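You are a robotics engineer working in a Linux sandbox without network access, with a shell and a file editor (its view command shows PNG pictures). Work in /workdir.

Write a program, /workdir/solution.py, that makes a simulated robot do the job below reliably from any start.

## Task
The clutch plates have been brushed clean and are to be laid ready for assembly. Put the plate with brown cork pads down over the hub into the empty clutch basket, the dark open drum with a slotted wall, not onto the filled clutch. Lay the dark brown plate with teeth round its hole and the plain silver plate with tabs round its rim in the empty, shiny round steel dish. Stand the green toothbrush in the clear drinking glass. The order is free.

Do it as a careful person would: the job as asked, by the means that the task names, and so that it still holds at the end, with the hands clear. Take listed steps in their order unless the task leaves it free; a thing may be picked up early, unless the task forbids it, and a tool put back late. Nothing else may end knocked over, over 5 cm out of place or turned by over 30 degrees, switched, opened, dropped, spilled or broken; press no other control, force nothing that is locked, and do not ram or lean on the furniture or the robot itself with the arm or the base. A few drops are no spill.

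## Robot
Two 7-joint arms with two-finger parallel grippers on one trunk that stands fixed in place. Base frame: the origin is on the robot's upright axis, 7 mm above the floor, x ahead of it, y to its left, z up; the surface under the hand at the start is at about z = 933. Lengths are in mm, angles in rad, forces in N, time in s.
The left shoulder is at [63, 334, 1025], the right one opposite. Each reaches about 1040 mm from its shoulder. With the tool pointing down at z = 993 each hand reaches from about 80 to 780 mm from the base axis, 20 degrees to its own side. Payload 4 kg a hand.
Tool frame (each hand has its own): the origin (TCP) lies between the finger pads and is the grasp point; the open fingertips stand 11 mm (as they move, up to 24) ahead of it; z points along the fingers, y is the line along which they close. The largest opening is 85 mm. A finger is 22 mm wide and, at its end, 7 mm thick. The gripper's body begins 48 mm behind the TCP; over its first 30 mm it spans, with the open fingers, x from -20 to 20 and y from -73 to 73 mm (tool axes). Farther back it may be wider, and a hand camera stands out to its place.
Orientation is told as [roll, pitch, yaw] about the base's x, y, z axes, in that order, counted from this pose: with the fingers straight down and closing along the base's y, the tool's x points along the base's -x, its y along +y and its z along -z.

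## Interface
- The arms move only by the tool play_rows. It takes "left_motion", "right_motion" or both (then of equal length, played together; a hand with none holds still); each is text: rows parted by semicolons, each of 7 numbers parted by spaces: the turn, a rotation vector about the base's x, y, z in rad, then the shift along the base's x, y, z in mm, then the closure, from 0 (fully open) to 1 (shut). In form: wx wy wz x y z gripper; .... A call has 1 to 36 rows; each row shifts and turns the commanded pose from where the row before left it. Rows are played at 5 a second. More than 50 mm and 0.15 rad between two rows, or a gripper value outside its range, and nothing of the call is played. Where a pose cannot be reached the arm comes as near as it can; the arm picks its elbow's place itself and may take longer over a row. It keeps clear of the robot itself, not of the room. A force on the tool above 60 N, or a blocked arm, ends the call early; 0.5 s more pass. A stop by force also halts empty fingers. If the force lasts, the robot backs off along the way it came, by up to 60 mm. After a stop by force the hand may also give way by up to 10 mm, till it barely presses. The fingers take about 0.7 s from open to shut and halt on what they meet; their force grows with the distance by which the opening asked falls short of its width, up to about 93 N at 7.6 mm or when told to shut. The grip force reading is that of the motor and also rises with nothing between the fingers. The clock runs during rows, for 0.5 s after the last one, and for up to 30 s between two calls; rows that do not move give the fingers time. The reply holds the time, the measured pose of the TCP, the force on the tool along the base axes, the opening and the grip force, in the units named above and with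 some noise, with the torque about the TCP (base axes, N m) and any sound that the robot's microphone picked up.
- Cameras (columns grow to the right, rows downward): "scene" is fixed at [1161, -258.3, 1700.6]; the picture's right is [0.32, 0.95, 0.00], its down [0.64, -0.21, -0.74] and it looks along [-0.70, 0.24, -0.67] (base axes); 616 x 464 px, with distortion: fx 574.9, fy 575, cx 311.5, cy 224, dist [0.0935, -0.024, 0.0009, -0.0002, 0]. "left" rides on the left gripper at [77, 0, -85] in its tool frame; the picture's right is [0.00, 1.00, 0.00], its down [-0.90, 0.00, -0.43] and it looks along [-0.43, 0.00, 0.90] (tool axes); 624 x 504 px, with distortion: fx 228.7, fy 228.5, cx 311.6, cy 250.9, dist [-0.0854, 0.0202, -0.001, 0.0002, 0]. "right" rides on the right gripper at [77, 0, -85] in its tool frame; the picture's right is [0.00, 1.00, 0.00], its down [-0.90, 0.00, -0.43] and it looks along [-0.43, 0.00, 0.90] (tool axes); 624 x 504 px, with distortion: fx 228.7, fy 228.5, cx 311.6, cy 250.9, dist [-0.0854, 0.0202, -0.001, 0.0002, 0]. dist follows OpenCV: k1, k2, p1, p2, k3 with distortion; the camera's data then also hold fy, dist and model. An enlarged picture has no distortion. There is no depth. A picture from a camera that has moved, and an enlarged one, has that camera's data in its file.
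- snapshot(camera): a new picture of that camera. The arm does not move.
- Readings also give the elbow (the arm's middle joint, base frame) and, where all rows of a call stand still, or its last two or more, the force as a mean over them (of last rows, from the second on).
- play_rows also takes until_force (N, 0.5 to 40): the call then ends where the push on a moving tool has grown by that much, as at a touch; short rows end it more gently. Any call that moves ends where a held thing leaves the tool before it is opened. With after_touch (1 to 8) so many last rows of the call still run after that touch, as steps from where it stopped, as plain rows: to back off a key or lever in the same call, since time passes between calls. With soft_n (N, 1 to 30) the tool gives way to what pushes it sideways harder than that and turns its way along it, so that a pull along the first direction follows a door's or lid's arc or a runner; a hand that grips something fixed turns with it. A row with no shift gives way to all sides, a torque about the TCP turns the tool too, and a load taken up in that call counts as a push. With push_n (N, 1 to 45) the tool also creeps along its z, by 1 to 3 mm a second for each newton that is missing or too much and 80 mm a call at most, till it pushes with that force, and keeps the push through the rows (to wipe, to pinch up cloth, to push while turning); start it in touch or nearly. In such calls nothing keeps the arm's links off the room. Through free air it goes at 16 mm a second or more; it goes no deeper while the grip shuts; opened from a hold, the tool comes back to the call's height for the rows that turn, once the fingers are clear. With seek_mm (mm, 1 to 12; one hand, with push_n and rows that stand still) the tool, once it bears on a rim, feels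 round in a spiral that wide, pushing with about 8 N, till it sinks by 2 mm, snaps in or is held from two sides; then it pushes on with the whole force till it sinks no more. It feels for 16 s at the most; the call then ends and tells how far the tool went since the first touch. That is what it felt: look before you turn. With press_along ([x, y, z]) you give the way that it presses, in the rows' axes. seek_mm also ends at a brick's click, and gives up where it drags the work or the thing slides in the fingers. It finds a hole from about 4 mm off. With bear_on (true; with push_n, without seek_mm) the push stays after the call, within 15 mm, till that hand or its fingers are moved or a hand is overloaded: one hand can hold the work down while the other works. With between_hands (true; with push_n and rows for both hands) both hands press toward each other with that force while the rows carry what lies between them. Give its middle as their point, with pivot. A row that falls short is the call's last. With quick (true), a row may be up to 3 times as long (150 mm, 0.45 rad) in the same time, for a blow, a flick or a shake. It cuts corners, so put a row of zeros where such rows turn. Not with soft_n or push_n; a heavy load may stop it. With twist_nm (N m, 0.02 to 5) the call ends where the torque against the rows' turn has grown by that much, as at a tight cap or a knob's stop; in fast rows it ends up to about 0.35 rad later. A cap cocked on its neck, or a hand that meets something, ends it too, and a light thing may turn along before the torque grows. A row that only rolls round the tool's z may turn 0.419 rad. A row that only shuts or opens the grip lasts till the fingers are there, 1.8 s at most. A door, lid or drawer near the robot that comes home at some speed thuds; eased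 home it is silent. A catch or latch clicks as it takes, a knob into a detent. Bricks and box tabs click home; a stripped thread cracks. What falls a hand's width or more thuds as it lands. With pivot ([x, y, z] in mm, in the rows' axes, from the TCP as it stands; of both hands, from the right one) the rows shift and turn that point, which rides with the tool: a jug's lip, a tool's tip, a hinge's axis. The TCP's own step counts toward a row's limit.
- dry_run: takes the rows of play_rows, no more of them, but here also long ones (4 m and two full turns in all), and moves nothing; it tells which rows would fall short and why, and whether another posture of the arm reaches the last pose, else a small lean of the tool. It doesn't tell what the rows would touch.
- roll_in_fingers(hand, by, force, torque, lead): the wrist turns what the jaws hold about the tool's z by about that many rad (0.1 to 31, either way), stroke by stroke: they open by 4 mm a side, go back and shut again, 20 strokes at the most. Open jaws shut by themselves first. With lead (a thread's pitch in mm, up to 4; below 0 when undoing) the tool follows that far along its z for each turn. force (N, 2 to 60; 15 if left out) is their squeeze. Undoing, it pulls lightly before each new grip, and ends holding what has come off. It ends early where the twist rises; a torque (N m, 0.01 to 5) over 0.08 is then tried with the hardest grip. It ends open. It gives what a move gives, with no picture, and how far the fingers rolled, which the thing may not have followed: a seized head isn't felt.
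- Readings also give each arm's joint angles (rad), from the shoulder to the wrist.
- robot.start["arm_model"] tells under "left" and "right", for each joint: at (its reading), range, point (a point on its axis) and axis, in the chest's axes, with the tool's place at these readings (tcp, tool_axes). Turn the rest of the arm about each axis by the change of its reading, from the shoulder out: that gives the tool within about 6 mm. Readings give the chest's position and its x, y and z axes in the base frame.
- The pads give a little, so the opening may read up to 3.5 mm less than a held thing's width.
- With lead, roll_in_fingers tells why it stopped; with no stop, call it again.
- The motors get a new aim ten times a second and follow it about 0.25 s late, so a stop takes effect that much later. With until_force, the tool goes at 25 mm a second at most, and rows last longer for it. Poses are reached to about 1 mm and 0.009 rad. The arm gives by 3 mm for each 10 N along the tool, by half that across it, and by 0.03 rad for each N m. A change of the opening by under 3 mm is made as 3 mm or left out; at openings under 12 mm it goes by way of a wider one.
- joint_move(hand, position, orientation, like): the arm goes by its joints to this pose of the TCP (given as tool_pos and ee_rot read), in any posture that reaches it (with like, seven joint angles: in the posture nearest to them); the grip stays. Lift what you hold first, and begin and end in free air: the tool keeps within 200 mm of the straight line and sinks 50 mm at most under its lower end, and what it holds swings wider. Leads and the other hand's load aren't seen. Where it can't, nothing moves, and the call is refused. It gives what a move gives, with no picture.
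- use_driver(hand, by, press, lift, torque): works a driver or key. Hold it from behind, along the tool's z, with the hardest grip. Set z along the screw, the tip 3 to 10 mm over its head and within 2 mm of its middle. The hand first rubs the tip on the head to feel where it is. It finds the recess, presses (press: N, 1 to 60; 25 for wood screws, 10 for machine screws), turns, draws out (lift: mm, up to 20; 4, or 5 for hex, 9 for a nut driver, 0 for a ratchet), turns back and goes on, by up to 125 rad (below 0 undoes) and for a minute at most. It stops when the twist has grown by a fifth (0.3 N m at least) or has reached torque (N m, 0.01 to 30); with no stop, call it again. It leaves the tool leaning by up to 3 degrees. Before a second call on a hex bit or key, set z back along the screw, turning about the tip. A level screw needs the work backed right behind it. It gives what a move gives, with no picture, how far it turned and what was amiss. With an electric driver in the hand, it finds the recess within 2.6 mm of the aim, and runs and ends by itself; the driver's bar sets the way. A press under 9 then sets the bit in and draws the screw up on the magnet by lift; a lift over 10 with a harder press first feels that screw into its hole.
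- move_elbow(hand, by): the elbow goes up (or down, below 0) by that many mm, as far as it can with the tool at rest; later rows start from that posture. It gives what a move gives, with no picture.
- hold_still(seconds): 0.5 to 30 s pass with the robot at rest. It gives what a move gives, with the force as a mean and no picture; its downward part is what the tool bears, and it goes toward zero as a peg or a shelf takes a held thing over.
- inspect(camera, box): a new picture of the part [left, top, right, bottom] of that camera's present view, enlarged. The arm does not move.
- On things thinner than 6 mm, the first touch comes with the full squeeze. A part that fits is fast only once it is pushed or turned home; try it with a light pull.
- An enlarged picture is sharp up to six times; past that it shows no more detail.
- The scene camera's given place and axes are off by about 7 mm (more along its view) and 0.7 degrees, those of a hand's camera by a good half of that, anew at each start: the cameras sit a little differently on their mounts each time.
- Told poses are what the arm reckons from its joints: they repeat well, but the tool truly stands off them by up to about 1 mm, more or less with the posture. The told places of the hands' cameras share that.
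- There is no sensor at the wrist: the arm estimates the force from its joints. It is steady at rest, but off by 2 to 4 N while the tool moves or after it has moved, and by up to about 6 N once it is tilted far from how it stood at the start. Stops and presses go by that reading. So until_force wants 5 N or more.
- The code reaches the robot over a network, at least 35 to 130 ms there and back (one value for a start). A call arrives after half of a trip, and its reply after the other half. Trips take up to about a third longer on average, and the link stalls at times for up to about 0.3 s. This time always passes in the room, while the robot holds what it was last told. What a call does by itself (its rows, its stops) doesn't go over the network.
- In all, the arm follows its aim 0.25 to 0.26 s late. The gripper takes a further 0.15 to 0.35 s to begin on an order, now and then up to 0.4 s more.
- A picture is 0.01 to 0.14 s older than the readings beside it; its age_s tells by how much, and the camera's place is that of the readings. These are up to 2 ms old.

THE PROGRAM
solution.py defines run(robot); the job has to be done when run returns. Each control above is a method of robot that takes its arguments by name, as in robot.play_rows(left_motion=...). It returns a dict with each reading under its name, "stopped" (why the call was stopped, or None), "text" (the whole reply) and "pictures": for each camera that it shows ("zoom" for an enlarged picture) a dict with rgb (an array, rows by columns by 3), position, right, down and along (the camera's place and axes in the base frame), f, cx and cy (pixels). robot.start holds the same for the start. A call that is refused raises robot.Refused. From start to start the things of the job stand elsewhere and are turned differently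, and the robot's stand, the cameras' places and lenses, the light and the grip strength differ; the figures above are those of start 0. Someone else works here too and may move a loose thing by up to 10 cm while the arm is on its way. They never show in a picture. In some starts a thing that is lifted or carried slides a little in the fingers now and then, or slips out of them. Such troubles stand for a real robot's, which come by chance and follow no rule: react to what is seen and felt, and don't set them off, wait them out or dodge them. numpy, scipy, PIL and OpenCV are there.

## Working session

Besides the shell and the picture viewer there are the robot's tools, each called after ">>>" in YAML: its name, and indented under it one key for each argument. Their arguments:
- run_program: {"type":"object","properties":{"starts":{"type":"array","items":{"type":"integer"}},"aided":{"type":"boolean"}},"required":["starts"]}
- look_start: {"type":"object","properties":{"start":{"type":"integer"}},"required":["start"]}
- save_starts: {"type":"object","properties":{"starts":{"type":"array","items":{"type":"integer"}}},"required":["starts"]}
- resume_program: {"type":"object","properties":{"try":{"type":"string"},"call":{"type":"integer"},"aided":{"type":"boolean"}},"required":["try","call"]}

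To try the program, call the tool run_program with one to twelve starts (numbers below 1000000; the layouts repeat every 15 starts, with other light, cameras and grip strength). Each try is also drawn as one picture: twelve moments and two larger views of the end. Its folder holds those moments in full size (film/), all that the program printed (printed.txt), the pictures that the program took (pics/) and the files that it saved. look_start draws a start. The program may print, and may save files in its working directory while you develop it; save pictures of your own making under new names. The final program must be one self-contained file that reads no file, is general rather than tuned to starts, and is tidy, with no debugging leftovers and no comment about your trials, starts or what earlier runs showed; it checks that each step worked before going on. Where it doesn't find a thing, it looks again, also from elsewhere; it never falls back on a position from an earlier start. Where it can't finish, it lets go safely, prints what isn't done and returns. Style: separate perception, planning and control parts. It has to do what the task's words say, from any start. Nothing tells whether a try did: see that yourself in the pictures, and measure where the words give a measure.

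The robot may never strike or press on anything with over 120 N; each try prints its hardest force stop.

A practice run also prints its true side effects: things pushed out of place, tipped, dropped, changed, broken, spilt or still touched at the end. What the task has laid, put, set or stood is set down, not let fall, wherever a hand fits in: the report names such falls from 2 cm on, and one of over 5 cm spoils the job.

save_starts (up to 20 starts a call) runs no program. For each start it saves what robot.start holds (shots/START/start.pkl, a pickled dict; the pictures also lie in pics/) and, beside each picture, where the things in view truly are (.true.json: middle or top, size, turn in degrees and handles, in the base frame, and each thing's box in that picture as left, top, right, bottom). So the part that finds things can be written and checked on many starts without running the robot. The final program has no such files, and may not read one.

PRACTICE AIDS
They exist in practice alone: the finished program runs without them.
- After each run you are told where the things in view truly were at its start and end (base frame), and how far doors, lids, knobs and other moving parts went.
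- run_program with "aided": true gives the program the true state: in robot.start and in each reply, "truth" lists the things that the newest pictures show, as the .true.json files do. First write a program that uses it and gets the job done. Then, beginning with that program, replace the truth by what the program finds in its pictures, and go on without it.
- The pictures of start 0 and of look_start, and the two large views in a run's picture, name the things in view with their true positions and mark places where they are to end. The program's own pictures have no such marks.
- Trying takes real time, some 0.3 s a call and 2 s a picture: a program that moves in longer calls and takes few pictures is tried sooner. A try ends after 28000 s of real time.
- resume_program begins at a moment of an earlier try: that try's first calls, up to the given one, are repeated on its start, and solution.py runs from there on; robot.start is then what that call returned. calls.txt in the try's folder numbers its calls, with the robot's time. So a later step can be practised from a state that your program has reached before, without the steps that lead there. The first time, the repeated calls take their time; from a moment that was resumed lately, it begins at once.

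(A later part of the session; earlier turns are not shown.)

>>> run_program:
  starts: [1,2,4,5,7,12]
  aided: true

```text
start 1: the program ran to its end; ended at 821 s after 453 calls; force stops 0; side effects: none; picture: runs/011_start1/film.png
truly, at the start (base frame, mm): cork-lined clutch plate middle [704.0, 329.0, 944.0], turned 168.0 degrees; clutch basket top [580.0, 99.0, 945.0], turned -89.0 degrees; toothed clutch plate middle [514.0, -103.0, 988.0], turned -89.0 degrees; steel parts dish middle [741.0, 62.0, 963.0], turned -89.0 degrees; tabbed clutch plate middle [517.0, 269.0, 993.0], turned -89.0 degrees; green toothbrush middle [357.0, 147.0, 950.0], turned -115.0 degrees; tumbler middle [453.0, -457.0, 988.0], turned -118.0 degrees; wood offcut middle [514.0, -103.0, 965.0], turned 1.0 degrees; empty clutch basket middle [580.0, 99.0, 967.0], turned -89.0 degrees
truly, at the end (base frame, mm): cork-lined clutch plate middle [704.0, 329.0, 944.0], turned 168.0 degrees; clutch basket top [580.0, 99.0, 945.0], turned -89.0 degrees; toothed clutch plate middle [744.0, 72.0, 959.0], turned -93.0 degrees; steel parts dish middle [741.0, 62.0, 963.0], turned -89.0 degrees; tabbed clutch plate middle [743.0, 58.0, 957.0], turned -47.0 degrees; green toothbrush middle [364.0, 142.0, 950.0], turned -117.0 degrees; tumbler middle [453.0, -457.0, 988.0], turned -118.0 degrees
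truly, parts that move: idle screw of the near carburettor turns from 0 (shut) to 720 (open) degrees: 0 at the start, 0 to 0 on the way, 0 at the end
cork plate: there is no room to grip the cork plate
cork plate: there is no room to grip the cork plate
cork plate: there is no room to grip the cork plate
cork plate: there is no room to grip the cork plate
cork plate: there is no room to grip the cork plate
toothbrush: the glass was not found
toothbrush: the glass was not found
toothbrush: the glass was not found
toothbrush: the glass was not found
toothbrush: the glass was not found
cork plate: there is no room to grip the cork plate
cork plate: there is no room to grip the cork plate
cork plate: there is no room to grip the cork plate
cork plate: there is no room to grip the cork plate
cork plate: there is no room to grip the cork plate
toothbrush: the glass was not found
toothbrush: the glass was not found
toothbrush: the glass was not found
toothbrush: the glass was not found
toothbrush: the glass was not found
Not done: the cork plate is not in the clutch basket (there is no room to grip the cork plate).
Not done: the toothbrush is not in the glass (the glass was not found).

start 2: the program ran to its end; ended at 762 s after 439 calls; force stops 0; side effects: none; picture: runs/011_start2/film.png
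truly, at the start (base frame, mm): cork-lined clutch plate middle [821.0, 205.0, 944.0], turned -98.0 degrees; clutch basket top [707.0, 42.0, 945.0], turned -92.0 degrees; toothed clutch plate middle [631.0, -157.0, 988.0], turned -92.0 degrees; steel parts dish middle [865.0, -3.0, 963.0], turned -92.0 degrees; tabbed clutch plate middle [651.0, 214.0, 993.0], turned -92.0 degrees; green toothbrush middle [582.0, 163.0, 950.0], turned -91.0 degrees; tumbler middle [477.0, -359.0, 988.0], turned 82.0 degrees; wood offcut middle [631.0, -157.0, 965.0], turned -2.0 degrees
truly, at the end (base frame, mm): cork-lined clutch plate middle [707.0, 42.0, 947.0], turned -91.0 degrees; clutch basket top [707.0, 42.0, 945.0], turned -92.0 degrees; toothed clutch plate middle [745.0, -59.0, 950.0], turned -80.0 degrees; steel parts dish middle [865.0, -3.0, 963.0], turned -92.0 degrees; tabbed clutch plate middle [833.0, 118.0, 943.0], turned -166.0 degrees; green toothbrush middle [588.0, 163.0, 950.0], turned -90.0 degrees; tumbler middle [477.0, -359.0, 988.0], turned 82.0 degrees
truly, parts that move: idle screw of the near carburettor turns from 0 (shut) to 720 (open) degrees: 0 at the start, 0 to 0 on the way, 0 at the end
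tabbed plate: stopped in row 9 (left hand): the held thing left the tool; the commanded pose is now the measured one
tabbed plate: the tabbed plate was not found
tabbed plate: the tabbed plate was not found
tabbed plate: the tabbed plate was not found
tabbed plate: the tabbed plate was not found
toothed plate: stopped in row 9 (left hand): the held thing left the tool; the commanded pose is now the measured one
toothed plate: the toothed plate was not found
toothed plate: the toothed plate was not found
toothed plate: the toothed plate was not found
toothed plate: the toothed plate was not found
toothbrush: the toothbrush has moved
toothbrush: the toothbrush has moved
toothbrush: the toothbrush is not in the fingers
toothbrush: there is no room to grip the toothbrush
toothbrush: there is no room to grip the toothbrush
tabbed plate: the tabbed plate was not found
tabbed plate: the tabbed plate was not found
tabbed plate: the tabbed plate was not found
tabbed plate: the tabbed plate was not found
tabbed plate: the tabbed plate was not found
toothed plate: the toothed plate was not found
toothed plate: the toothed plate was not found
toothed plate: the toothed plate was not found
toothed plate: the toothed plate was not found
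toothed plate: the toothed plate was not found
toothbrush: there is no room to grip the toothbrush
toothbrush: there is no room to grip the toothbrush
toothbrush: there is no room to grip the toothbrush
toothbrush: there is no room to grip the toothbrush
toothbrush: there is no room to grip the toothbrush
Not done: the tabbed plate is not in the steel dish (the tabbed plate was not found).
Not done: the toothed plate is not in the steel dish (the toothed plate was not found).
Not done: the toothbrush is not in the glass (there is no room to grip the toothbrush).

start 4: the program ran to its end; ended at 869 s after 485 calls; force stops 0; side effects: none; picture: runs/011_start4/film.png
truly, at the start (base frame, mm): cork-lined clutch plate middle [691.0, 406.0, 937.0], turned -99.0 degrees; clutch basket top [574.0, 170.0, 938.0], turned -87.0 degrees; toothed clutch plate middle [515.0, -33.0, 981.0], turned -87.0 degrees; steel parts dish middle [736.0, 139.0, 956.0], turned -87.0 degrees; tabbed clutch plate middle [505.0, 338.0, 986.0], turned -87.0 degrees; green toothbrush middle [342.0, 70.0, 943.0], turned 105.0 degrees; tumbler middle [516.0, -210.0, 981.0], turned -164.0 degrees; wood offcut middle [515.0, -33.0, 958.0], turned 3.0 degrees; empty clutch basket middle [574.0, 170.0, 961.0], turned -87.0 degrees; hardwood board middle [772.0, -67.0, 941.0], turned -87.0 degrees; red rag middle [793.0, -36.0, 952.0], its own corners [[656.0, -7.0, 948.0], [737.0, -133.0, 948.0], [914.0, -108.0, 945.0], [803.0, 63.0, 943.0]], 54% lying open
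truly, at the end (base frame, mm): cork-lined clutch plate middle [692.0, 406.0, 937.0], turned -99.0 degrees; clutch basket top [573.0, 171.0, 938.0], turned -87.0 degrees; toothed clutch plate middle [499.0, -139.0, 936.0], turned -38.0 degrees; steel parts dish middle [736.0, 139.0, 956.0], turned -87.0 degrees; tabbed clutch plate middle [737.0, 140.0, 950.0], turned -50.0 degrees; green toothbrush middle [583.0, 90.0, 941.0], turned 44.0 degrees; tumbler middle [528.0, -232.0, 981.0], turned -157.0 degrees
truly, parts that move: idle screw of the near carburettor turns from 0 (shut) to 720 (open) degrees: 0 at the start, 0 to 0 on the way, 0 at the end
 1 (left hand): the held thing left the tool; the commanded pose is now the measured one
toothed plate: stopped in row 2 (left hand): the held thing left the tool; the commanded pose is now the measured one
toothed plate: stopped in row 3 (left hand): the held thing left the tool; the commanded pose is now the measured one
toothed plate: stopped in row 1 (left hand): the held thing left the tool; the commanded pose is now the measured one
cork plate: the clutch basket is out of reach
cork plate: there is no room to grip the cork plate
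cork plate: there is no room to grip the cork plate
cork plate: there is no room to grip the cork plate
cork plate: there is no room to grip the cork plate
toothbrush: the toothbrush has moved
toothbrush: the glass was not found
toothbrush: the glass was not found
toothbrush: the glass was not found
toothbrush: stopped in row 9 (left hand): the held thing left the tool; the commanded pose is now the measured one
toothed plate: stopped in row 1 (left hand): the held thing left the tool; the commanded pose is now the measured one
toothed plate: the toothed plate is not in the fingers
toothed plate: stopped in row 3 (left hand): the held thing left the tool; the commanded pose is now the measured one
toothed plate: stopped in row 5 (left hand): the held thing left the tool; the commanded pose is now the measured one
toothed plate: stopped in row 1 (left hand): the held thing left the tool; the commanded pose is now the measured one
cork plate: there is no room to grip the cork plate
cork plate: there is no room to grip the cork plate
cork plate: there is no room to grip the cork plate
cork plate: there is no room to grip the cork plate
cork plate: there is no room to grip the cork plate
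toothbrush: stopped in row 6 (left hand): the held thing left the tool; the commanded pose is now the measured one
toothbrush: the toothbrush has moved
toothbrush: stopped in row 7 (left hand): the held thing left the tool; the commanded pose is now the measured one
toothbrush: stopped in row 18 (left hand): the held thing left the tool; the commanded pose is now the measured one
toothbrush: the toothbrush was not found
Not done: the toothed plate is not in the steel dish (stopped in row 1 (left hand): the held thing left the tool; the commanded pose is now the measured one).
Not done: the cork plate is not in the clutch basket (there is no room to grip the cork plate).
Not done: the toothbrush is not in the glass (the toothbrush was not found).

start 5: the program ran to its end; ended at 344 s after 205 calls; force stops 0; side effects: none; picture: runs/011_start5/film.png
truly, at the start (base frame, mm): cork-lined clutch plate middle [735.0, 219.0, 949.0], turned 22.0 degrees; clutch basket top [518.0, 54.0, 950.0], turned -96.0 degrees; toothed clutch plate middle [426.0, -137.0, 993.0], turned -96.0 degrees; steel parts dish middle [673.0, -4.0, 969.0], turned -96.0 degrees; tabbed clutch plate middle [478.0, 231.0, 998.0], turned -96.0 degrees; green toothbrush middle [324.0, 85.0, 955.0], turned -77.0 degrees; tumbler middle [332.0, -348.0, 994.0], turned 134.0 degrees; wood offcut middle [426.0, -137.0, 970.0], turned -6.0 degrees; wood offcut middle [508.0, 236.0, 973.0], turned -96.0 degrees; empty clutch basket middle [518.0, 54.0, 973.0], turned -96.0 degrees; hardwood board middle [674.0, -214.0, 954.0], turned -96.0 degrees; red rag middle [700.0, -187.0, 965.0], its own corners [[569.0, -135.0, 961.0], [628.0, -272.0, 961.0], [807.0, -278.0, 959.0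], [726.0, -91.0, 955.0]], 54% lying open
truly, at the end (base frame, mm): cork-lined clutch plate middle [518.0, 55.0, 952.0], turned 83.0 degrees; clutch basket top [518.0, 54.0, 950.0], turned -96.0 degrees; toothed clutch plate middle [671.0, 1.0, 964.0], turned -74.0 degrees; steel parts dish middle [672.0, -4.0, 969.0], turned -96.0 degrees; tabbed clutch plate middle [674.0, -6.0, 962.0], turned -59.0 degrees; green toothbrush middle [335.0, -375.0, 1040.0], turned -83.0 degrees; tumbler middle [332.0, -348.0, 994.0], turned 134.0 degrees; oiling brush middle [463.0, -609.0, 955.0], turned 84.0 degrees; steel wash tray middle [569.0, -611.0, 985.0], turned -96.0 degrees
toothed plate: stopped in row 3 (left hand): the held thing left the tool; the commanded pose is now the measured one
toothed plate: the toothed plate is not in the fingers
toothed plate: stopped in row 14 (left hand): the held thing left the tool; the commanded pose is now the measured one
cork plate: there is no room to grip the cork plate
cork plate: stopped in row 5 (right hand): the held thing left the tool; the commanded pose is now the measured one
cork plate: stopped in row 17 (right hand): the held thing left the tool; the commanded pose is now the measured one
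Done.

start 7: the program ran to its end; ended at 784 s after 431 calls; force stops 0; side effects: none; picture: runs/011_start7/film.png
truly, at the start (base frame, mm): cork-lined clutch plate middle [818.0, 183.0, 938.0], turned 161.0 degrees; clutch basket top [585.0, 76.0, 940.0], turned -93.0 degrees; toothed clutch plate middle [505.0, -121.0, 983.0], turned -93.0 degrees; steel parts dish middle [743.0, 28.0, 958.0], turned -93.0 degrees; tabbed clutch plate middle [534.0, 250.0, 988.0], turned -93.0 degrees; green toothbrush middle [418.0, 118.0, 944.0], turned 89.0 degrees; tumbler middle [362.0, -338.0, 983.0], turned 90.0 degrees; wood offcut middle [505.0, -121.0, 959.0], turned -3.0 degrees; wood offcut middle [565.0, 257.0, 962.0], turned -93.0 degrees; empty clutch basket middle [585.0, 76.0, 961.0], turned -93.0 degrees
truly, at the end (base frame, mm): cork-lined clutch plate middle [818.0, 183.0, 938.0], turned 161.0 degrees; clutch basket top [602.0, 48.0, 940.0], turned -95.0 degrees; toothed clutch plate middle [744.0, 30.0, 953.0], turned -95.0 degrees; steel parts dish middle [743.0, 28.0, 958.0], turned -93.0 degrees; tabbed clutch plate middle [746.0, 25.0, 952.0], turned -16.0 degrees; green toothbrush middle [531.0, 61.0, 942.0], turned 60.0 degrees; tumbler middle [362.0, -338.0, 983.0], turned 90.0 degrees; oiling brush middle [571.0, -589.0, 944.0], turned 87.0 degrees
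truly, parts that move: idle screw of the near carburettor turns from 0 (shut) to 720 (open) degrees: 0 at the start, 0 to 0 on the way, 0 at the end
tabbed plate: stopped in row 5 (left hand): the held thing left the tool; the commanded pose is now the measured one
cork plate: there is no room to grip the cork plate
cork plate: there is no room to grip the cork plate
cork plate: there is no room to grip the cork plate
cork plate: there is no room to grip the cork plate
cork plate: there is no room to grip the cork plate
toothbrush: the glass was not found
toothbrush: the glass was not found
toothbrush: the glass was not found
toothbrush: the glass was not found
toothbrush: the glass was not found
cork plate: there is no room to grip the cork plate
cork plate: there is no room to grip the cork plate
cork plate: there is no room to grip the cork plate
cork plate: there is no room to grip the cork plate
cork plate: there is no room to grip the cork plate
toothbrush: the glass was not found
toothbrush: the glass was not found
toothbrush: stopped in row 11 (left hand): the held thing left the tool; the commanded pose is now the measured one
toothbrush: the toothbrush was not found
toothbrush: the toothbrush was not found
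Not done: the cork plate is not in the clutch basket (there is no room to grip the cork plate).
Not done: the toothbrush is not in the glass (the toothbrush was not found).

start 12: the program ran to its end; ended at 1008 s after 544 calls; force stops 0; side effects: none; picture: runs/011_start12/film.png
truly, at the start (base frame, mm): cork-lined clutch plate middle [750.0, 336.0, 940.0], turned 64.0 degrees; clutch basket top [556.0, 157.0, 941.0], turned -88.0 degrees; toothed clutch plate middle [493.0, -45.0, 984.0], turned -88.0 degrees; steel parts dish middle [717.0, 123.0, 959.0], turned -88.0 degrees; tabbed clutch plate middle [490.0, 326.0, 989.0], turned -88.0 degrees; green toothbrush middle [370.0, -85.0, 945.0], turned -88.0 degrees; tumbler middle [438.0, -258.0, 984.0], turned -166.0 degrees; wood offcut middle [493.0, -45.0, 960.0], turned 2.0 degrees; empty clutch basket middle [556.0, 157.0, 964.0], turned -88.0 degrees
truly, at the end (base frame, mm): cork-lined clutch plate middle [750.0, 336.0, 940.0], turned 64.0 degrees; clutch basket top [556.0, 185.0, 941.0], turned -94.0 degrees; toothed clutch plate middle [717.0, 124.0, 954.0], turned -80.0 degrees; steel parts dish middle [717.0, 123.0, 959.0], turned -88.0 degrees; tabbed clutch plate middle [717.0, 125.0, 953.0], turned -51.0 degrees; green toothbrush middle [366.0, -80.0, 945.0], turned -77.0 degrees; tumbler middle [438.0, -258.0, 984.0], turned -166.0 degrees
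toothed plate: stopped in row 3 (left hand): the held thing left the tool; the commanded pose is now the measured one
toothed plate: stopped in row 3 (left hand): the held thing left the tool; the commanded pose is now the measured one
toothed plate: stopped in row 2 (left hand): the held thing left the tool; the commanded pose is now the measured one
cork plate: there is no room to grip the cork plate
cork plate: there is no room to grip the cork plate
cork plate: there is no room to grip the cork plate
cork plate: there is no room to grip the cork plate
cork plate: there is no room to grip the cork plate
toothbrush: the toothbrush could not be brought into the glass
toothbrush: the toothbrush could not be brought into the glass
toothbrush: the toothbrush could not be brought into the glass
toothbrush: the toothbrush could not be brought into the glass
toothbrush: the toothbrush could not be brought into the glass
cork plate: there is no room to grip the cork plate
cork plate: there is no room to grip the cork plate
cork plate: there is no room to grip the cork plate
cork plate: there is no room to grip the cork plate
cork plate: there is no room to grip the cork plate
toothbrush: the toothbrush could not be brought into the glass
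toothbrush: the toothbrush could not be brought into the glass
toothbrush: the toothbrush could not be brought into the glass
toothbrush: the toothbrush could not be brought into the glass
toothbrush: the toothbrush could not be brought into the glass
Not done: the cork plate is not in the clutch basket (there is no room to grip the cork plate).
Not done: the toothbrush is not in the glass (the toothbrush could not be brought into the glass).
```

```bash
cd /workdir && ls . src dev runs && wc -l src/*.py && cat src/a_geometry.py
```

```text
.:
__pycache__
dev
pics
runs
shots
solution.py
src
start0

dev:
a.png
b.png
base.py
build.sh
data.py
exp1.py
lib.py
m0.png
m1.png
m2.png
meas.py
mont.py
mp.py
spy.py
t1.py
t2.py
t3.py
t4.py
t5.py
tplan.py

runs:
002_start0
003_start0
004_start0
005_start0
006_start0
007_start0
008_start0
008_start1
008_start3
009_start0
010_start0
011_start1
011_start12
011_start2
011_start4
011_start5
011_start7

src:
a_geometry.py
b_perception.py
c_planning.py
d_arm.py
e_job.py
  163 src/a_geometry.py
  444 src/b_perception.py
  349 src/c_planning.py
  107 src/d_arm.py
  370 src/e_job.py
 1433 total
"""Lay three clutch plates ready for assembly and stand a toothbrush in a glass.

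The file has four parts: geometry, perception (outline models fitted to the hand cameras'
pictures), planning (grips and poses that are in reach and clear of the things) and control.
Lengths are in mm and angles in rad. A thing's frame lies in the middle of its underside.
"""
import itertools

import cv2
import numpy as np
from scipy import ndimage
from scipy.optimize import least_squares
from scipy.spatial.transform import Rotation

# ======================================================================================
# Geometry
# ======================================================================================

UP = np.array([0.0, 0.0, 1.0])
DEG = np.pi / 180

CORK, TABBED, TOOTHED = "cork plate", "tabbed plate", "toothed plate"
BASKET, DISH, GLASS, BRUSH = "clutch basket", "steel dish", "glass", "toothbrush"
PLATES = (CORK, TABBED, TOOTHED)
GOALS = {TABBED: DISH, TOOTHED: DISH, CORK: BASKET, BRUSH: GLASS}

# The things' models; each is scaled to the size at which it is seen.
WALL_TOP, HUB_TOP = 27.6, 52.3
DISH_FLOOR, GLASS_FLOOR = 14.0, 15.0
BRUSH_HALF, BRUSH_AXIS = 94.5, 6.0


def norm(v):
    return np.linalg.norm(v, axis=-1)


def unit(v):
    v = np.asarray(v, float)
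    return v / np.maximum(norm(v), 1e-9)[..., None]


def heading(angle):
    """The level unit vector at this angle from x."""
    angle = np.asarray(angle, float)
    return np.stack([np.cos(angle), np.sin(angle), np.zeros_like(angle)], -1)


def bearing(v):
    return np.arctan2(v[..., 1], v[..., 0])


def wrap(angle, period=2 * np.pi):
    return (angle + period / 2) % period - period / 2


def turn(vector):
    return Rotation.from_rotvec(vector).as_matrix()


def turn_vector(matrix):
    return Rotation.from_matrix(matrix).as_rotvec()


def swing(a, b):
    """The shortest turn from direction a to direction b, as a rotation vector."""
    axis = np.cross(a, b)
    return unit(axis) * np.arctan2(norm(axis), np.dot(a, b))


def axes(x, z):
    """The rotation whose third axis is z and whose first comes nearest to x."""
    z = unit(z)
    x = unit(x - z * np.dot(x, z))
    return np.stack([x, np.cross(z, x), z], 1)


class Pose:
    def __init__(self, p, R=None):
        self.p = np.array(p, float)
        self.R = np.eye(3) if R is None else np.array(R, float)

    def __matmul__(self, other):
        return Pose(self.world(other.p), self.R @ other.R)

    def inverse(self):
        return Pose(-self.p @ self.R, self.R.T)

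    def world(self, points):
        return np.asarray(points, float) @ self.R.T + self.p

    def local(self, points):
        return (np.asarray(points, float) - self.p) @ self.R

    def moved(self, shift):
        return Pose(self.p + shift, self.R)

    def raised(self, height):
        return self.moved(UP * height)

    def turned(self, vector, about):
        R = turn(vector)
        return Pose(about + R @ (self.p - about), R @ self.R)

    def angle_to(self, other):
        return norm(turn_vector(other.R @ self.R.T))

    @property
    def yaw(self):
        return bearing(self.R[:, 0])

    @property
    def tilt(self):
        return norm(swing(UP, self.R[:, 2]))


class Thing:
    """Where something is, and how large it is against its model."""

    def __init__(self, kind, pose, scale=1.0):
        self.kind, self.pose, self.scale = kind, pose, scale

    @property
    def p(self):
        return self.pose.p

    def at(self, pose):
        return Thing(self.kind, pose, self.scale)


def fingertip(gap):
    """How far the fingertips stand ahead of the tool's origin at this opening."""
    return np.sqrt(57.5 ** 2 - (gap / 2 - 5.7) ** 2) - 33.4


def hand_balls(gap, webbed=True):
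    """The hand as balls (x, y, z, radius) in the tool frame: its fingers, and all the rest.

    webbed fills the hollow in the back of each finger, to be on the safe side.
    """

    def bar(a, b, radius, xs):
        count = 2 + int(norm(np.subtract(a, b)) / max(radius, 5.0))
        return [(x, side * y, z, radius) for y, z in np.linspace(a, b, count)
                for x in xs for side in (-1, 1)]

    y, z = gap / 2, fingertip(gap)
    pivot, heel = (y + 7.5, z - 44.7), (y + 25.5, z - 51.2)
    fingers = (bar((y, z), (y, z - 37), 0, np.linspace(-11, 11, 5))
               + bar((y + 7, z), (y + 7, z - 37), 0, np.linspace(-11, 11, 5))
               + bar((y + 7.5, z - 10), heel if webbed else pivot, 6, (-3, 3)))
    rest = (bar(pivot, (13.2, -78), 6.5, (-15, 0, 15))
            + bar(pivot, heel, 6.5, (0,))
            + bar(heel, (55 + gap / 12, -64 - gap / 3.6), 6.5, (-9, 9))
            + bar((0, -60), (31, -60), 12, (-12, 0, 12))
            + bar((0, -80), (50, -80), 14, (-14, 0, 14))
            + bar((0, -74), (11, -74), 8, (-47, -35))
            + bar((0, -90), (5, -100), 14, (-40,))
            + bar((0, -98), (0, -125), 19, (83,))
            + bar((0, -150), (22, -150), 26, (52,))
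            + bar((0, -130), (0, -310), 47, (0,)))
    return np.array(fingers), np.array(rest)
```

```bash
cd /workdir && cat src/b_perception.py
```

```text
# ======================================================================================
# Perception
# ======================================================================================


def arc(radius, height, start=0.0, end=360.0, spacing=2.0):
    """Edge points (x, y, z, direction) along a circle round the thing's axis."""
    count = max(2, int(radius * (end - start) * DEG / spacing))
    angles = (start + (end - start) * (np.arange(count) + 0.5) / count) * DEG
    return np.c_[radius * heading(angles) + UP * height, angles + np.pi / 2]


def stroke(a, b, height, spacing=1.0):
    """Edge points along a level straight line."""
    along = np.subtract(b, a)
    points = np.linspace(a, b, 2 + int(norm(along) / spacing))
    return np.c_[points, np.tile((height, bearing(along)), (len(points), 1))]


def repeated(count, *edges):
    """Edges repeated evenly round the thing's axis."""
    edges = np.vstack(edges)
    return np.vstack([np.c_[edges[:, :3] @ turn(UP * angle).T, edges[:, 3] + angle]
                      for angle in np.arange(count) * 2 * np.pi / count])


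def flanks(inner, outer, height, spacing=1.0):
    """The line between two (radius, degrees) points, and its mirror image in the x axis."""
    return np.vstack([stroke(*(radius * heading(side * angle * DEG)[:2]
                               for radius, angle in (inner, outer)), height, spacing)
                      for side in (-1, 1)])


def tabbed_ring(height):
    return [arc(29.1, height, spacing=1.5),
            repeated(6, arc(50, height, 9, 51), stroke((55.1, -6), (55.1, 6), height, 2),
                     flanks((51, 7.45), (54.6, 7.75), height))]


def brush_sides():
    profile = np.array([(-95, 0), (-94.5, 2), (-90, 5.5), (-80, 7.2), (-65, 7.7), (-45, 6.7),
                        (-28, 6), (-20, 6.7), (0, 6.9), (10, 6), (20, 4.6), (30, 3.7), (45, 3),
                        (58, 3.3), (64, 5.6)])
    return [stroke(a * (1, side), b * (1, side), BRUSH_AXIS, 2)
            for a, b in itertools.pairwise(profile) for side in (-1, 1)]


class Outline:
    """A thing's edges: rough ones to search for, and all of them to fit.

    period is the turn, in degrees, after which it looks the same; slack is how far, in mm,
    its edges may seem to lie off the model's.
    """

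    def __init__(self, rough, edges=None, period=0.0, slack=0.5):
        self.rough = np.vstack(rough)
        self.edges = np.vstack(edges or rough)
        self.period, self.slack = period * DEG, slack
        self.radius = norm(self.edges[:, :2]).max()
        self.middle = UP * self.edges[:, 2].mean()


HUB_EDGES = np.vstack([arc(7, HUB_TOP, spacing=0.8), arc(14.2, HUB_TOP, spacing=1.0)])
OUTLINES = {
    CORK: Outline([arc(29.1, 2.6), arc(37.4, 2.6), arc(50, 2.6)],
                  tabbed_ring(2.6) + [repeated(12, arc(37.4, 3.2, 3, 27),
                                               flanks((39, 1.7), (47, 1.7), 3.2, 3))], 60),
    TABBED: Outline([arc(29.1, 1.6), arc(50, 1.6)], tabbed_ring(1.6), 60),
    TOOTHED: Outline([arc(26, 1.2), arc(50, 1.2)],
                     [arc(50, 1.2), repeated(24, arc(27.5, 1.2, 5, 10),
                                             flanks((25.2, 2.2), (26.6, 3.1), 1.2, 2))], 15),
    BASKET: Outline([HUB_EDGES, arc(52.6, WALL_TOP), arc(54.9, WALL_TOP)],
                    [HUB_EDGES,
                     repeated(6, arc(52.6, WALL_TOP, 11, 49), arc(54.9, WALL_TOP, 11, 49),
                              flanks((53.5, 9.05), (54, 9.05), WALL_TOP, 0.2))], 60),
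    DISH: Outline([arc(74.3, 40.5)], slack=1.2),
    GLASS: Outline([arc(39, 91), arc(36.7, 91)], slack=0.8),
    BRUSH: Outline(brush_sides(), period=360, slack=1.5),
}


def sample(image, pixels):
    """The image's values at (column, row) places, given in one or two dimensions."""
    places = np.asarray(pixels, np.float32)
    values = cv2.remap(image, places.reshape(-1, places.shape[-2], 2), None, cv2.INTER_LINEAR)
    return values.reshape(places.shape[:-1] + image.shape[2:])


def camera_pose(picture):
    return Pose(picture["position"], np.stack([picture[k] for k in ("right", "down", "along")], 1))


class View:
    """An enlarged picture of a hand camera, with the part that the hand hides masked.

    correction is where the camera truly sits in its told frame; balls are in the base frame.
    """

    def __init__(self, picture, correction, balls):
        self.told = camera_pose(picture)
        self.pose = self.told @ correction
        self.focus, self.centre = picture["f"], np.array([picture["cx"], picture["cy"]])
        self.rgb = np.asarray(picture["rgb"], np.float32)
        self.tone = np.log(cv2.GaussianBlur(self.rgb, (0, 0), 1.0) + 15)
        self.slopes = [cv2.Sobel(self.tone, cv2.CV_32F, *order, scale=1 / 8)
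                       for order in ((1, 0), (0, 1))]
        self.grain = max(0.002, np.percentile(abs(self.slopes[0].mean(2)), 40))
        self.free = np.zeros(self.rgb.shape[:2], np.float32)
        self.free[4:-4, 4:-4] = 1
        self.hide(balls)

    def rays(self, pixels):
        flat = (np.asarray(pixels, float) - self.centre) / self.focus
        return unit(np.concatenate([flat, np.ones_like(flat[..., :1])], -1)) @ self.pose.R.T

    def hide(self, balls):
        height, width = self.free.shape
        rays = self.rays(np.stack(np.meshgrid(np.arange(3, width, 6), np.arange(3, height, 6)), -1))
        offsets, radii = balls[:, :3] - self.pose.p, np.maximum(balls[:, 3] + 2, 4.5)
        ahead = offsets @ self.pose.R[:, 2] > radii + 5
        cosines = np.sqrt(1 - (radii[ahead] / norm(offsets[ahead])) ** 2)
        clear = np.all(rays @ unit(offsets[ahead]).T < cosines, -1)
        self.free *= cv2.resize(clear.astype(np.float32), (width, height))

    def project(self, points, pose=None):
        q = (pose or self.pose).local(points)
        return self.centre + self.focus * q[..., :2] / np.maximum(q[..., 2:], 5.0)

    def shows(self, pixels):
        return sample(self.free, pixels) > 0.5

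    def pixel_size(self, point):
        return max(self.pose.local(point)[2], 20.0) / self.focus

    def overhead(self, middle, half, cell):
        """The tones and the free part on a level square round middle; rows go along y."""
        ticks = np.arange(-half, half + 1) * cell
        pixels = self.project(np.stack(np.meshgrid(ticks, ticks, [0.0]), -1)[:, :, 0] + middle)
        blur = max(0.3, 0.45 * cell / self.pixel_size(middle))
        free = cv2.erode(self.shows(pixels).astype(np.float32), np.ones((3, 3), np.uint8))
        return sample(cv2.GaussianBlur(self.tone, (0, 0), blur), pixels), free

    def edge_field(self, middle, half, cell):
        """On a level square: each edge's direction as a doubled angle, and the free part."""
        tone, free = self.overhead(middle, half, cell)
        gx, gy = (cv2.Scharr(tone, cv2.CV_32F, *order, scale=1 / 32) for order in ((1, 0), (0, 1)))
        xx, yy, xy = (gx * gx).mean(2), (gy * gy).mean(2), (gx * gy).mean(2)
        power, across = xx + yy, heading(np.arctan2(2 * xy, xx - yy) / 2)[..., :2]
        cells = np.stack(np.meshgrid(*[np.arange(len(power))] * 2), -1)
        crest = power >= 0.85 * np.maximum(sample(power, cells + across),
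                                           sample(power, cells - across))
        field = np.dstack([yy - xx, -2 * xy]) * (crest * free / (power + 0.015 ** 2))[..., None]
        return 1.3 * cv2.GaussianBlur(field, (0, 0), 0.7), free

    def rescaled(self, thing, factor):
        """The thing made larger and farther, so that it looks the same from here."""
        place = self.pose.p + (thing.p - self.pose.p) * factor
        return Thing(thing.kind, Pose(place, thing.pose.R), thing.scale * factor)

    def at_level(self, thing, level):
        return self.rescaled(thing, (self.pose.p[2] - level) / (self.pose.p[2] - thing.p[2]))


def edge_template(edges, scale, half):
    """Level edges drawn the way that View.edge_field shows them, and their weights."""
    places = np.rint(edges[:, :2] * scale).astype(int) + half
    template = np.zeros((2 * half + 1, 2 * half + 1, 3), np.float32)
    np.add.at(template, (places[:, 1], places[:, 0]), heading(2 * edges[:, 3]) + UP)
    return template[..., :2].copy(), template[..., 2].copy()


def search_circles(view, guess, span, heights):
    """The likeliest places of a round thing within span of a guess and between two heights."""
    outline = OUTLINES[guess.kind]
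    cell = max(1.0, 1.2 * view.pixel_size(guess.p))
    size, reach = int(outline.radius * guess.scale / cell) + 2, int(span / cell) + 1
    depths = view.pose.p[2] - outline.middle[2] - np.array(heights)
    steps = 1 + int(1.3 * abs(np.log(depths[0] / depths[1])) * outline.radius / cell)
    found = []
    for level in np.linspace(*heights, 2 * steps + 1)[1::2]:
        middle = np.append(guess.p[:2], level)
        agreement = shown = 0.0
        for z in np.unique(outline.rough[:, 2]):
            field, free = view.edge_field(middle + UP * z * guess.scale, size + reach, cell)
            template, weights = edge_template(outline.rough[outline.rough[:, 2] == z],
                                              guess.scale / cell, size)
            agreement += cv2.matchTemplate(field, template, cv2.TM_CCORR)
            shown += cv2.matchTemplate(free, weights, cv2.TM_CCORR)
        score = agreement / np.maximum(shown, 0.7 * len(outline.rough))
        peaks = (score == ndimage.maximum_filter(score, 9)) & (score > 0.15)
        for row, column in zip(*np.nonzero(peaks)):
            found.append((score[row, column], middle + cell * np.array([column - reach, row - reach, 0])))
    best = []
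    for score, place in sorted(found, key=lambda peak: -peak[0]):
        if len(best) < 5 and all(norm((place - other.p)[:2]) > span / 8 + 4 for other, _ in best):
            best.append((guess.at(Pose(place)), score))
    return best


class Match:
    """A thing's model edges, each paired with the nearest clear edge in a view."""

    def __init__(self, view, thing, window, edges=None):
        outline = OUTLINES[thing.kind]
        edges = outline.edges if edges is None else edges
        self.view, self.thing = view, thing
        self.pixel = view.pixel_size(thing.pose.world(outline.middle))
        points = edges[:, :3] * thing.scale
        pixels = view.project(thing.pose.world(points))
        along = unit(view.project(thing.pose.world(points + heading(edges[:, 3]))) - pixels)
        normals = along[:, ::-1] * (1, -1)
        width = max(2.0, window / self.pixel)
        steps = np.arange(-int(3 * width), int(3 * width) + 1) / 2
        places = pixels[:, None] + steps[:, None] * normals[:, None]
        slopes = np.stack([sample(slope, places) for slope in view.slopes], -1)
        across, beside = (np.sqrt(np.mean(np.einsum("nscd,nd->nsc", slopes, way) ** 2, -1))
                          for way in (normals, along))
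        crest = (across == ndimage.maximum_filter1d(across, 5)) & (across > 2.2 * beside)
        crest &= (across > 3 * view.grain) & view.shows(places)
        crest[:, [0, -1]] = False
        pick = np.argmax(crest * np.sqrt(across) * np.exp(-(steps / width) ** 2), 1)
        self.shown = view.shows(pixels)
        self.offsets = np.where(crest.any(1), steps[pick] * self.pixel, np.inf)
        used = self.shown & np.isfinite(self.offsets)
        self.points, self.normals = edges[used, :3], normals[used]
        self.pixels = places[np.arange(len(pick)), pick][used]
        self.borne_out = used & (abs(self.offsets) <= max(outline.slack, 1.2 * self.pixel))
        self.support = self.borne_out.sum() / max(self.shown.sum(), 0.2 * len(edges))
        self.closeness = np.mean(used * np.exp(-(self.offsets / max(1.0, outline.slack)) ** 2))

    def misses(self, thing, camera=None):
        """How far, in mm, the edges of the thing so placed lie from those in the view."""
        pixels = self.view.project(thing.pose.world(self.points * thing.scale), camera)
        return np.sum((pixels - self.pixels) * self.normals, 1) * self.pixel


def freedom(shift=20.0, rise=20.0, yaw=0.3, tilt=0.0, scale=0.0, mount=(0.0, 0.0)):
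    """How far a fit may be expected to change each figure; 0 holds it."""
    return np.array([shift, shift, rise, tilt, tilt, yaw, scale, *np.repeat(mount, 3)])


def adjust(thing, matches, free, tolerance):
    """Place the thing (and the camera on its mount) to fit the matches in the least squares."""
    loose = free > 0
    loose[5] &= OUTLINES[thing.kind].period > 0

    def changed(x):
        change = np.zeros(len(free))
        change[loose] = x * free[loose]
        pose = Pose(thing.p + change[:3], turn(change[3:6]) @ thing.pose.R)
        return (Thing(thing.kind, pose, thing.scale * np.exp(change[6])),
                Pose(change[7:10], turn(change[10:])))

    def misses(x):
        placed, mount = changed(x)
        return np.concatenate([match.misses(placed, match.view.pose @ mount) for match in matches])

    def residuals(x):
        miss = misses(x)
        return np.r_[np.sign(miss) * tolerance * np.sqrt(np.log1p((miss / tolerance) ** 2)), 3 * x]

    best = least_squares(residuals, np.zeros(loose.sum()), method="lm", ftol=1e-4).x
    return *changed(best), np.percentile(np.append(abs(misses(best)), 0), 80)


def fit(view, thing, free, windows=(1.5, 0.8, 0.5)):
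    """Draw the model onto the view's edges, within ever narrower windows."""
    for window in windows:
        window = max(window, OUTLINES[thing.kind].slack)
        thing = adjust(thing, [Match(view, thing, window)], free, window / 2)[0]
    return Match(view, thing, OUTLINES[thing.kind].slack)


def best_turn(view, thing, yaws):
    """The thing turned about its own axis by whichever of these angles the view bears out best."""
    turned = [thing.at(thing.pose @ Pose(np.zeros(3), turn(UP * yaw))) for yaw in yaws]
    return max(turned, key=lambda other: Match(view, other, 1.2).closeness)


def turned_like(match, other):
    """The same match, with the thing turned by whole periods to lie nearest to another."""
    thing, outline = match.thing, OUTLINES[other.kind]
    spin = turn_vector(thing.pose.R.T @ other.pose.R)[2]
    whole = Pose(np.zeros(3), turn(UP * (spin - wrap(spin, outline.period))))
    return Match(match.view, thing.at(thing.pose @ whole), outline.slack)


def greenness(tone):
    return tone[..., 1] - np.maximum(tone[..., 0], tone[..., 2])


def search_green(view, guess, span, heights):
    """Places of the brush near a guess, from the long green patches on its handle."""
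    middle = np.append(guess.p[:2], np.mean(heights) + BRUSH_AXIS)
    half = int(span + BRUSH_HALF)
    tone, free = view.overhead(middle, half, 1.0)
    green = ndimage.binary_opening(greenness(tone) * free > 0.28)
    groups, count = ndimage.label(ndimage.distance_transform_edt(~green) < 25)
    found = []
    for group in range(1, count + 1):
        points = np.argwhere(green & (groups == group))[:, ::-1] - half
        if not 80 < len(points) < 2500:
            continue
        along = np.linalg.eigh(np.cov(points.T))[1][:, 1]
        place = middle + np.append(points.mean(0), -BRUSH_AXIS)
        for yaw in bearing(along) + np.array([0, np.pi]):
            tries = [guess.at(Pose(place + heading(yaw) * shift, turn(UP * yaw)))
                     for shift in range(-6, 72, 6)]
            match = max((fit(view, thing, freedom(shift=3, rise=0), (5, 2)) for thing in tries),
                        key=lambda match: match.closeness)
            found.append((match.thing, match.closeness))
    return sorted(found, key=lambda entry: -entry[1])[:1]


def search(view, guess, span, heights):
    """Places that are worth a closer look, with their scores, the best first."""
    return (search_green if guess.kind == BRUSH else search_circles)(view, guess, span, heights)


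def ring_tones(match, radii, height):
    """The tones on circles round a thing's axis, where they show."""
    points = np.vstack([arc(radius, height)[:, :3] for radius in radii]) * match.thing.scale
    pixels = match.view.project(match.thing.pose.world(points))
    return sample(match.view.tone, pixels)[match.view.shows(pixels)]


def has_cork(match):
    """Whether the outer part of a tabbed ring is much browner than its inner part."""
    outer, inner = ring_tones(match, (40, 43, 46), 3), ring_tones(match, (31.5, 34.5), 3)
    if min(len(outer), len(inner)) < 10:
        return False
    return np.median(outer[:, 0] - outer[:, 2]) - np.median(inner[:, 0] - inner[:, 2]) > 0.2


def is_filled(match):
    """Whether a light plate covers a basket's well, which is dark when it is empty."""
    well, rim = ring_tones(match, (36, 40, 44), WALL_TOP), ring_tones(match, (53.7,), WALL_TOP)
    if min(len(well), len(rim)) < 10:
        return False
    return np.median(well) > np.median(rim) - 0.2


def refine(view, thing, tilt=0.0):
    """Fit a thing that has been placed roughly and whose turn is not known yet."""
    outline = OUTLINES[thing.kind]
    if outline.period and thing.kind != BRUSH:
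        thing = best_turn(view, thing, np.arange(-outline.period, outline.period, 3 * DEG) / 2)
    return fit(view, thing, freedom(rise=0 if thing.kind == BRUSH else 20, tilt=tilt))


def is_sound(match, shown=0.6):
    """Whether the view shows enough of the thing, and this thing rather than a like one."""
    kind = match.thing.kind
    return (match.support > 0.62 and match.shown.mean() > shown
            and (kind not in (CORK, TABBED) or has_cork(match) == (kind == CORK)))


def recognise(view, guess, span, heights, shown=0.6, tilt=0.0):
    """The thing's match near a guess, or None."""
    for thing, score in search(view, guess, span, heights):
        if score > 0.2 and is_sound(match := refine(view, thing, tilt), shown):
            return match
    return None


def identify(view, lead):
    """The match of a lead in a closer view, or None if something else stands there."""
    heights = lead.p[2] + np.array([-15, 15])
    match = recognise(view, lead, 15, heights, shown=0.75)
    if match and lead.kind in (DISH, GLASS):
        # A lone circle is also a part of the things that have more to them.
        middle = view.rays(view.project(match.thing.pose.world(OUTLINES[lead.kind].middle)))
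        for kind, rise in itertools.product((*PLATES, BASKET), (0, 25, 50)):
            place = view.pose.p + middle * (lead.p[2] + rise - view.pose.p[2]) / middle[2]
            if recognise(view, Thing(kind, Pose(place)), 25, heights + rise, shown=0.75):
                return None
    return None if match and lead.kind == BASKET and is_filled(match) else match


def follow(view, plate):
    """Fit a plate that may have shifted, turned or tilted a little, or return None."""
    free = freedom(shift=5, rise=3, tilt=0.1)
    match = fit(view, plate, free)
    for tilt in itertools.product((0, -0.2, 0.2), repeat=2):
        if match.support > 0.85:
            break
        start = plate.at(plate.pose.turned([*tilt, 0], plate.p))
        start = fit(view, start, freedom(yaw=0, tilt=0.2), (8, 5, 3, 1.5)).thing
        other = fit(view, best_turn(view, start, np.arange(-24, 25, 1.5) * DEG), free)
        match = max(match, other, key=lambda m: m.support)
    return match if is_sound(match, 0.25) else None


def follow_goal(view, goal):
    """Confirm a goal under the hand from the little that shows of it, or return None."""
    edges = HUB_EDGES if goal.kind == BASKET else None
    for window in (4.0, 2.0, 1.2):
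        goal = adjust(goal, [Match(view, goal, window, edges)], freedom(2, 0, 0), window / 2)[0]
    match = Match(view, goal, 1.2, edges)
    return match if match.support > 0.55 else None


def find_block(view, plate, level):
    """The block under a raised plate: the rectangle round it that is lightest against its rim."""
    half, cell = 55, 2.5
    tone, free = view.overhead(plate.p, half, cell)
    places = np.stack(np.meshgrid(*[np.arange(-half, half + 1)] * 2), -1)
    free *= norm(places) * cell > OUTLINES[plate.kind].radius * plate.scale + 3
    reaches = np.arange(8, 44)
    x0, x1, y0, y1 = np.ix_(half - reaches, half + reaches, half - reaches, half + reaches)
    best = []
    for yaw in np.arange(0, 90, 2) * DEG:
        cells = places @ turn(UP * yaw)[:2, :2].T + half
        slope_y, slope_x = np.gradient(sample(tone.mean(2), cells))
        left, right, low, high = (
            np.cumsum((np.clip(slope / 0.06, 0, 1) - 0.5) * sample(free, cells), axis)
            for slope, axis in ((slope_x, 0), (-slope_x, 0), (slope_y, 1), (-slope_y, 1)))
        score = (left[y1, x0] - left[y0, x0] + right[y1, x1] - right[y0, x1]
                 + low[y0, x1] - low[y0, x0] + high[y1, x1] - high[y1, x0])
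        sides = reaches[list(np.unravel_index(score.argmax(), score.shape))] * cell
        best.append((score.max(), yaw, *sides))
    _, yaw, left, right, low, high = max(best)
    pose = Pose(np.append(plate.p[:2], level), turn(UP * yaw))
    pose @= Pose([(right - left) / 2, (high - low) / 2, 0])
    return pose, ((left + right) / 2 + 1, (low + high) / 2 + 1, plate.p[2] - level)


def stands_in(views, glass):
    """Whether all views show the brush's green patches on one line that leans in the glass."""
    near_green = [ndimage.distance_transform_edt(greenness(view.tone) < 0.2).astype(np.float32)
                  * view.pixel_size(glass.p + UP * 60) for view in views]
    along = np.r_[10:42:4, 70:110:4][:, None]
    leans = np.arange(15, 46, 2)[:, None, None] * DEG
    best = 0.0
    for azimuth, askew, offset in itertools.product(np.arange(0, 360, 4) * DEG,
                                                    (-0.5, -0.25, 0, 0.25, 0.5), (14, 22)):
        foot = glass.p + (UP * GLASS_FLOOR - heading(azimuth + askew) * offset) * glass.scale
        points = foot + along * (heading(azimuth) * np.sin(leans) + UP * np.cos(leans))
        green = [view.shows(view.project(points)) & (sample(near, view.project(points)) < 4)
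                 for view, near in zip(views, near_green)]
        best = max(best, np.mean(green, (0, 2)).max())
    return best
```

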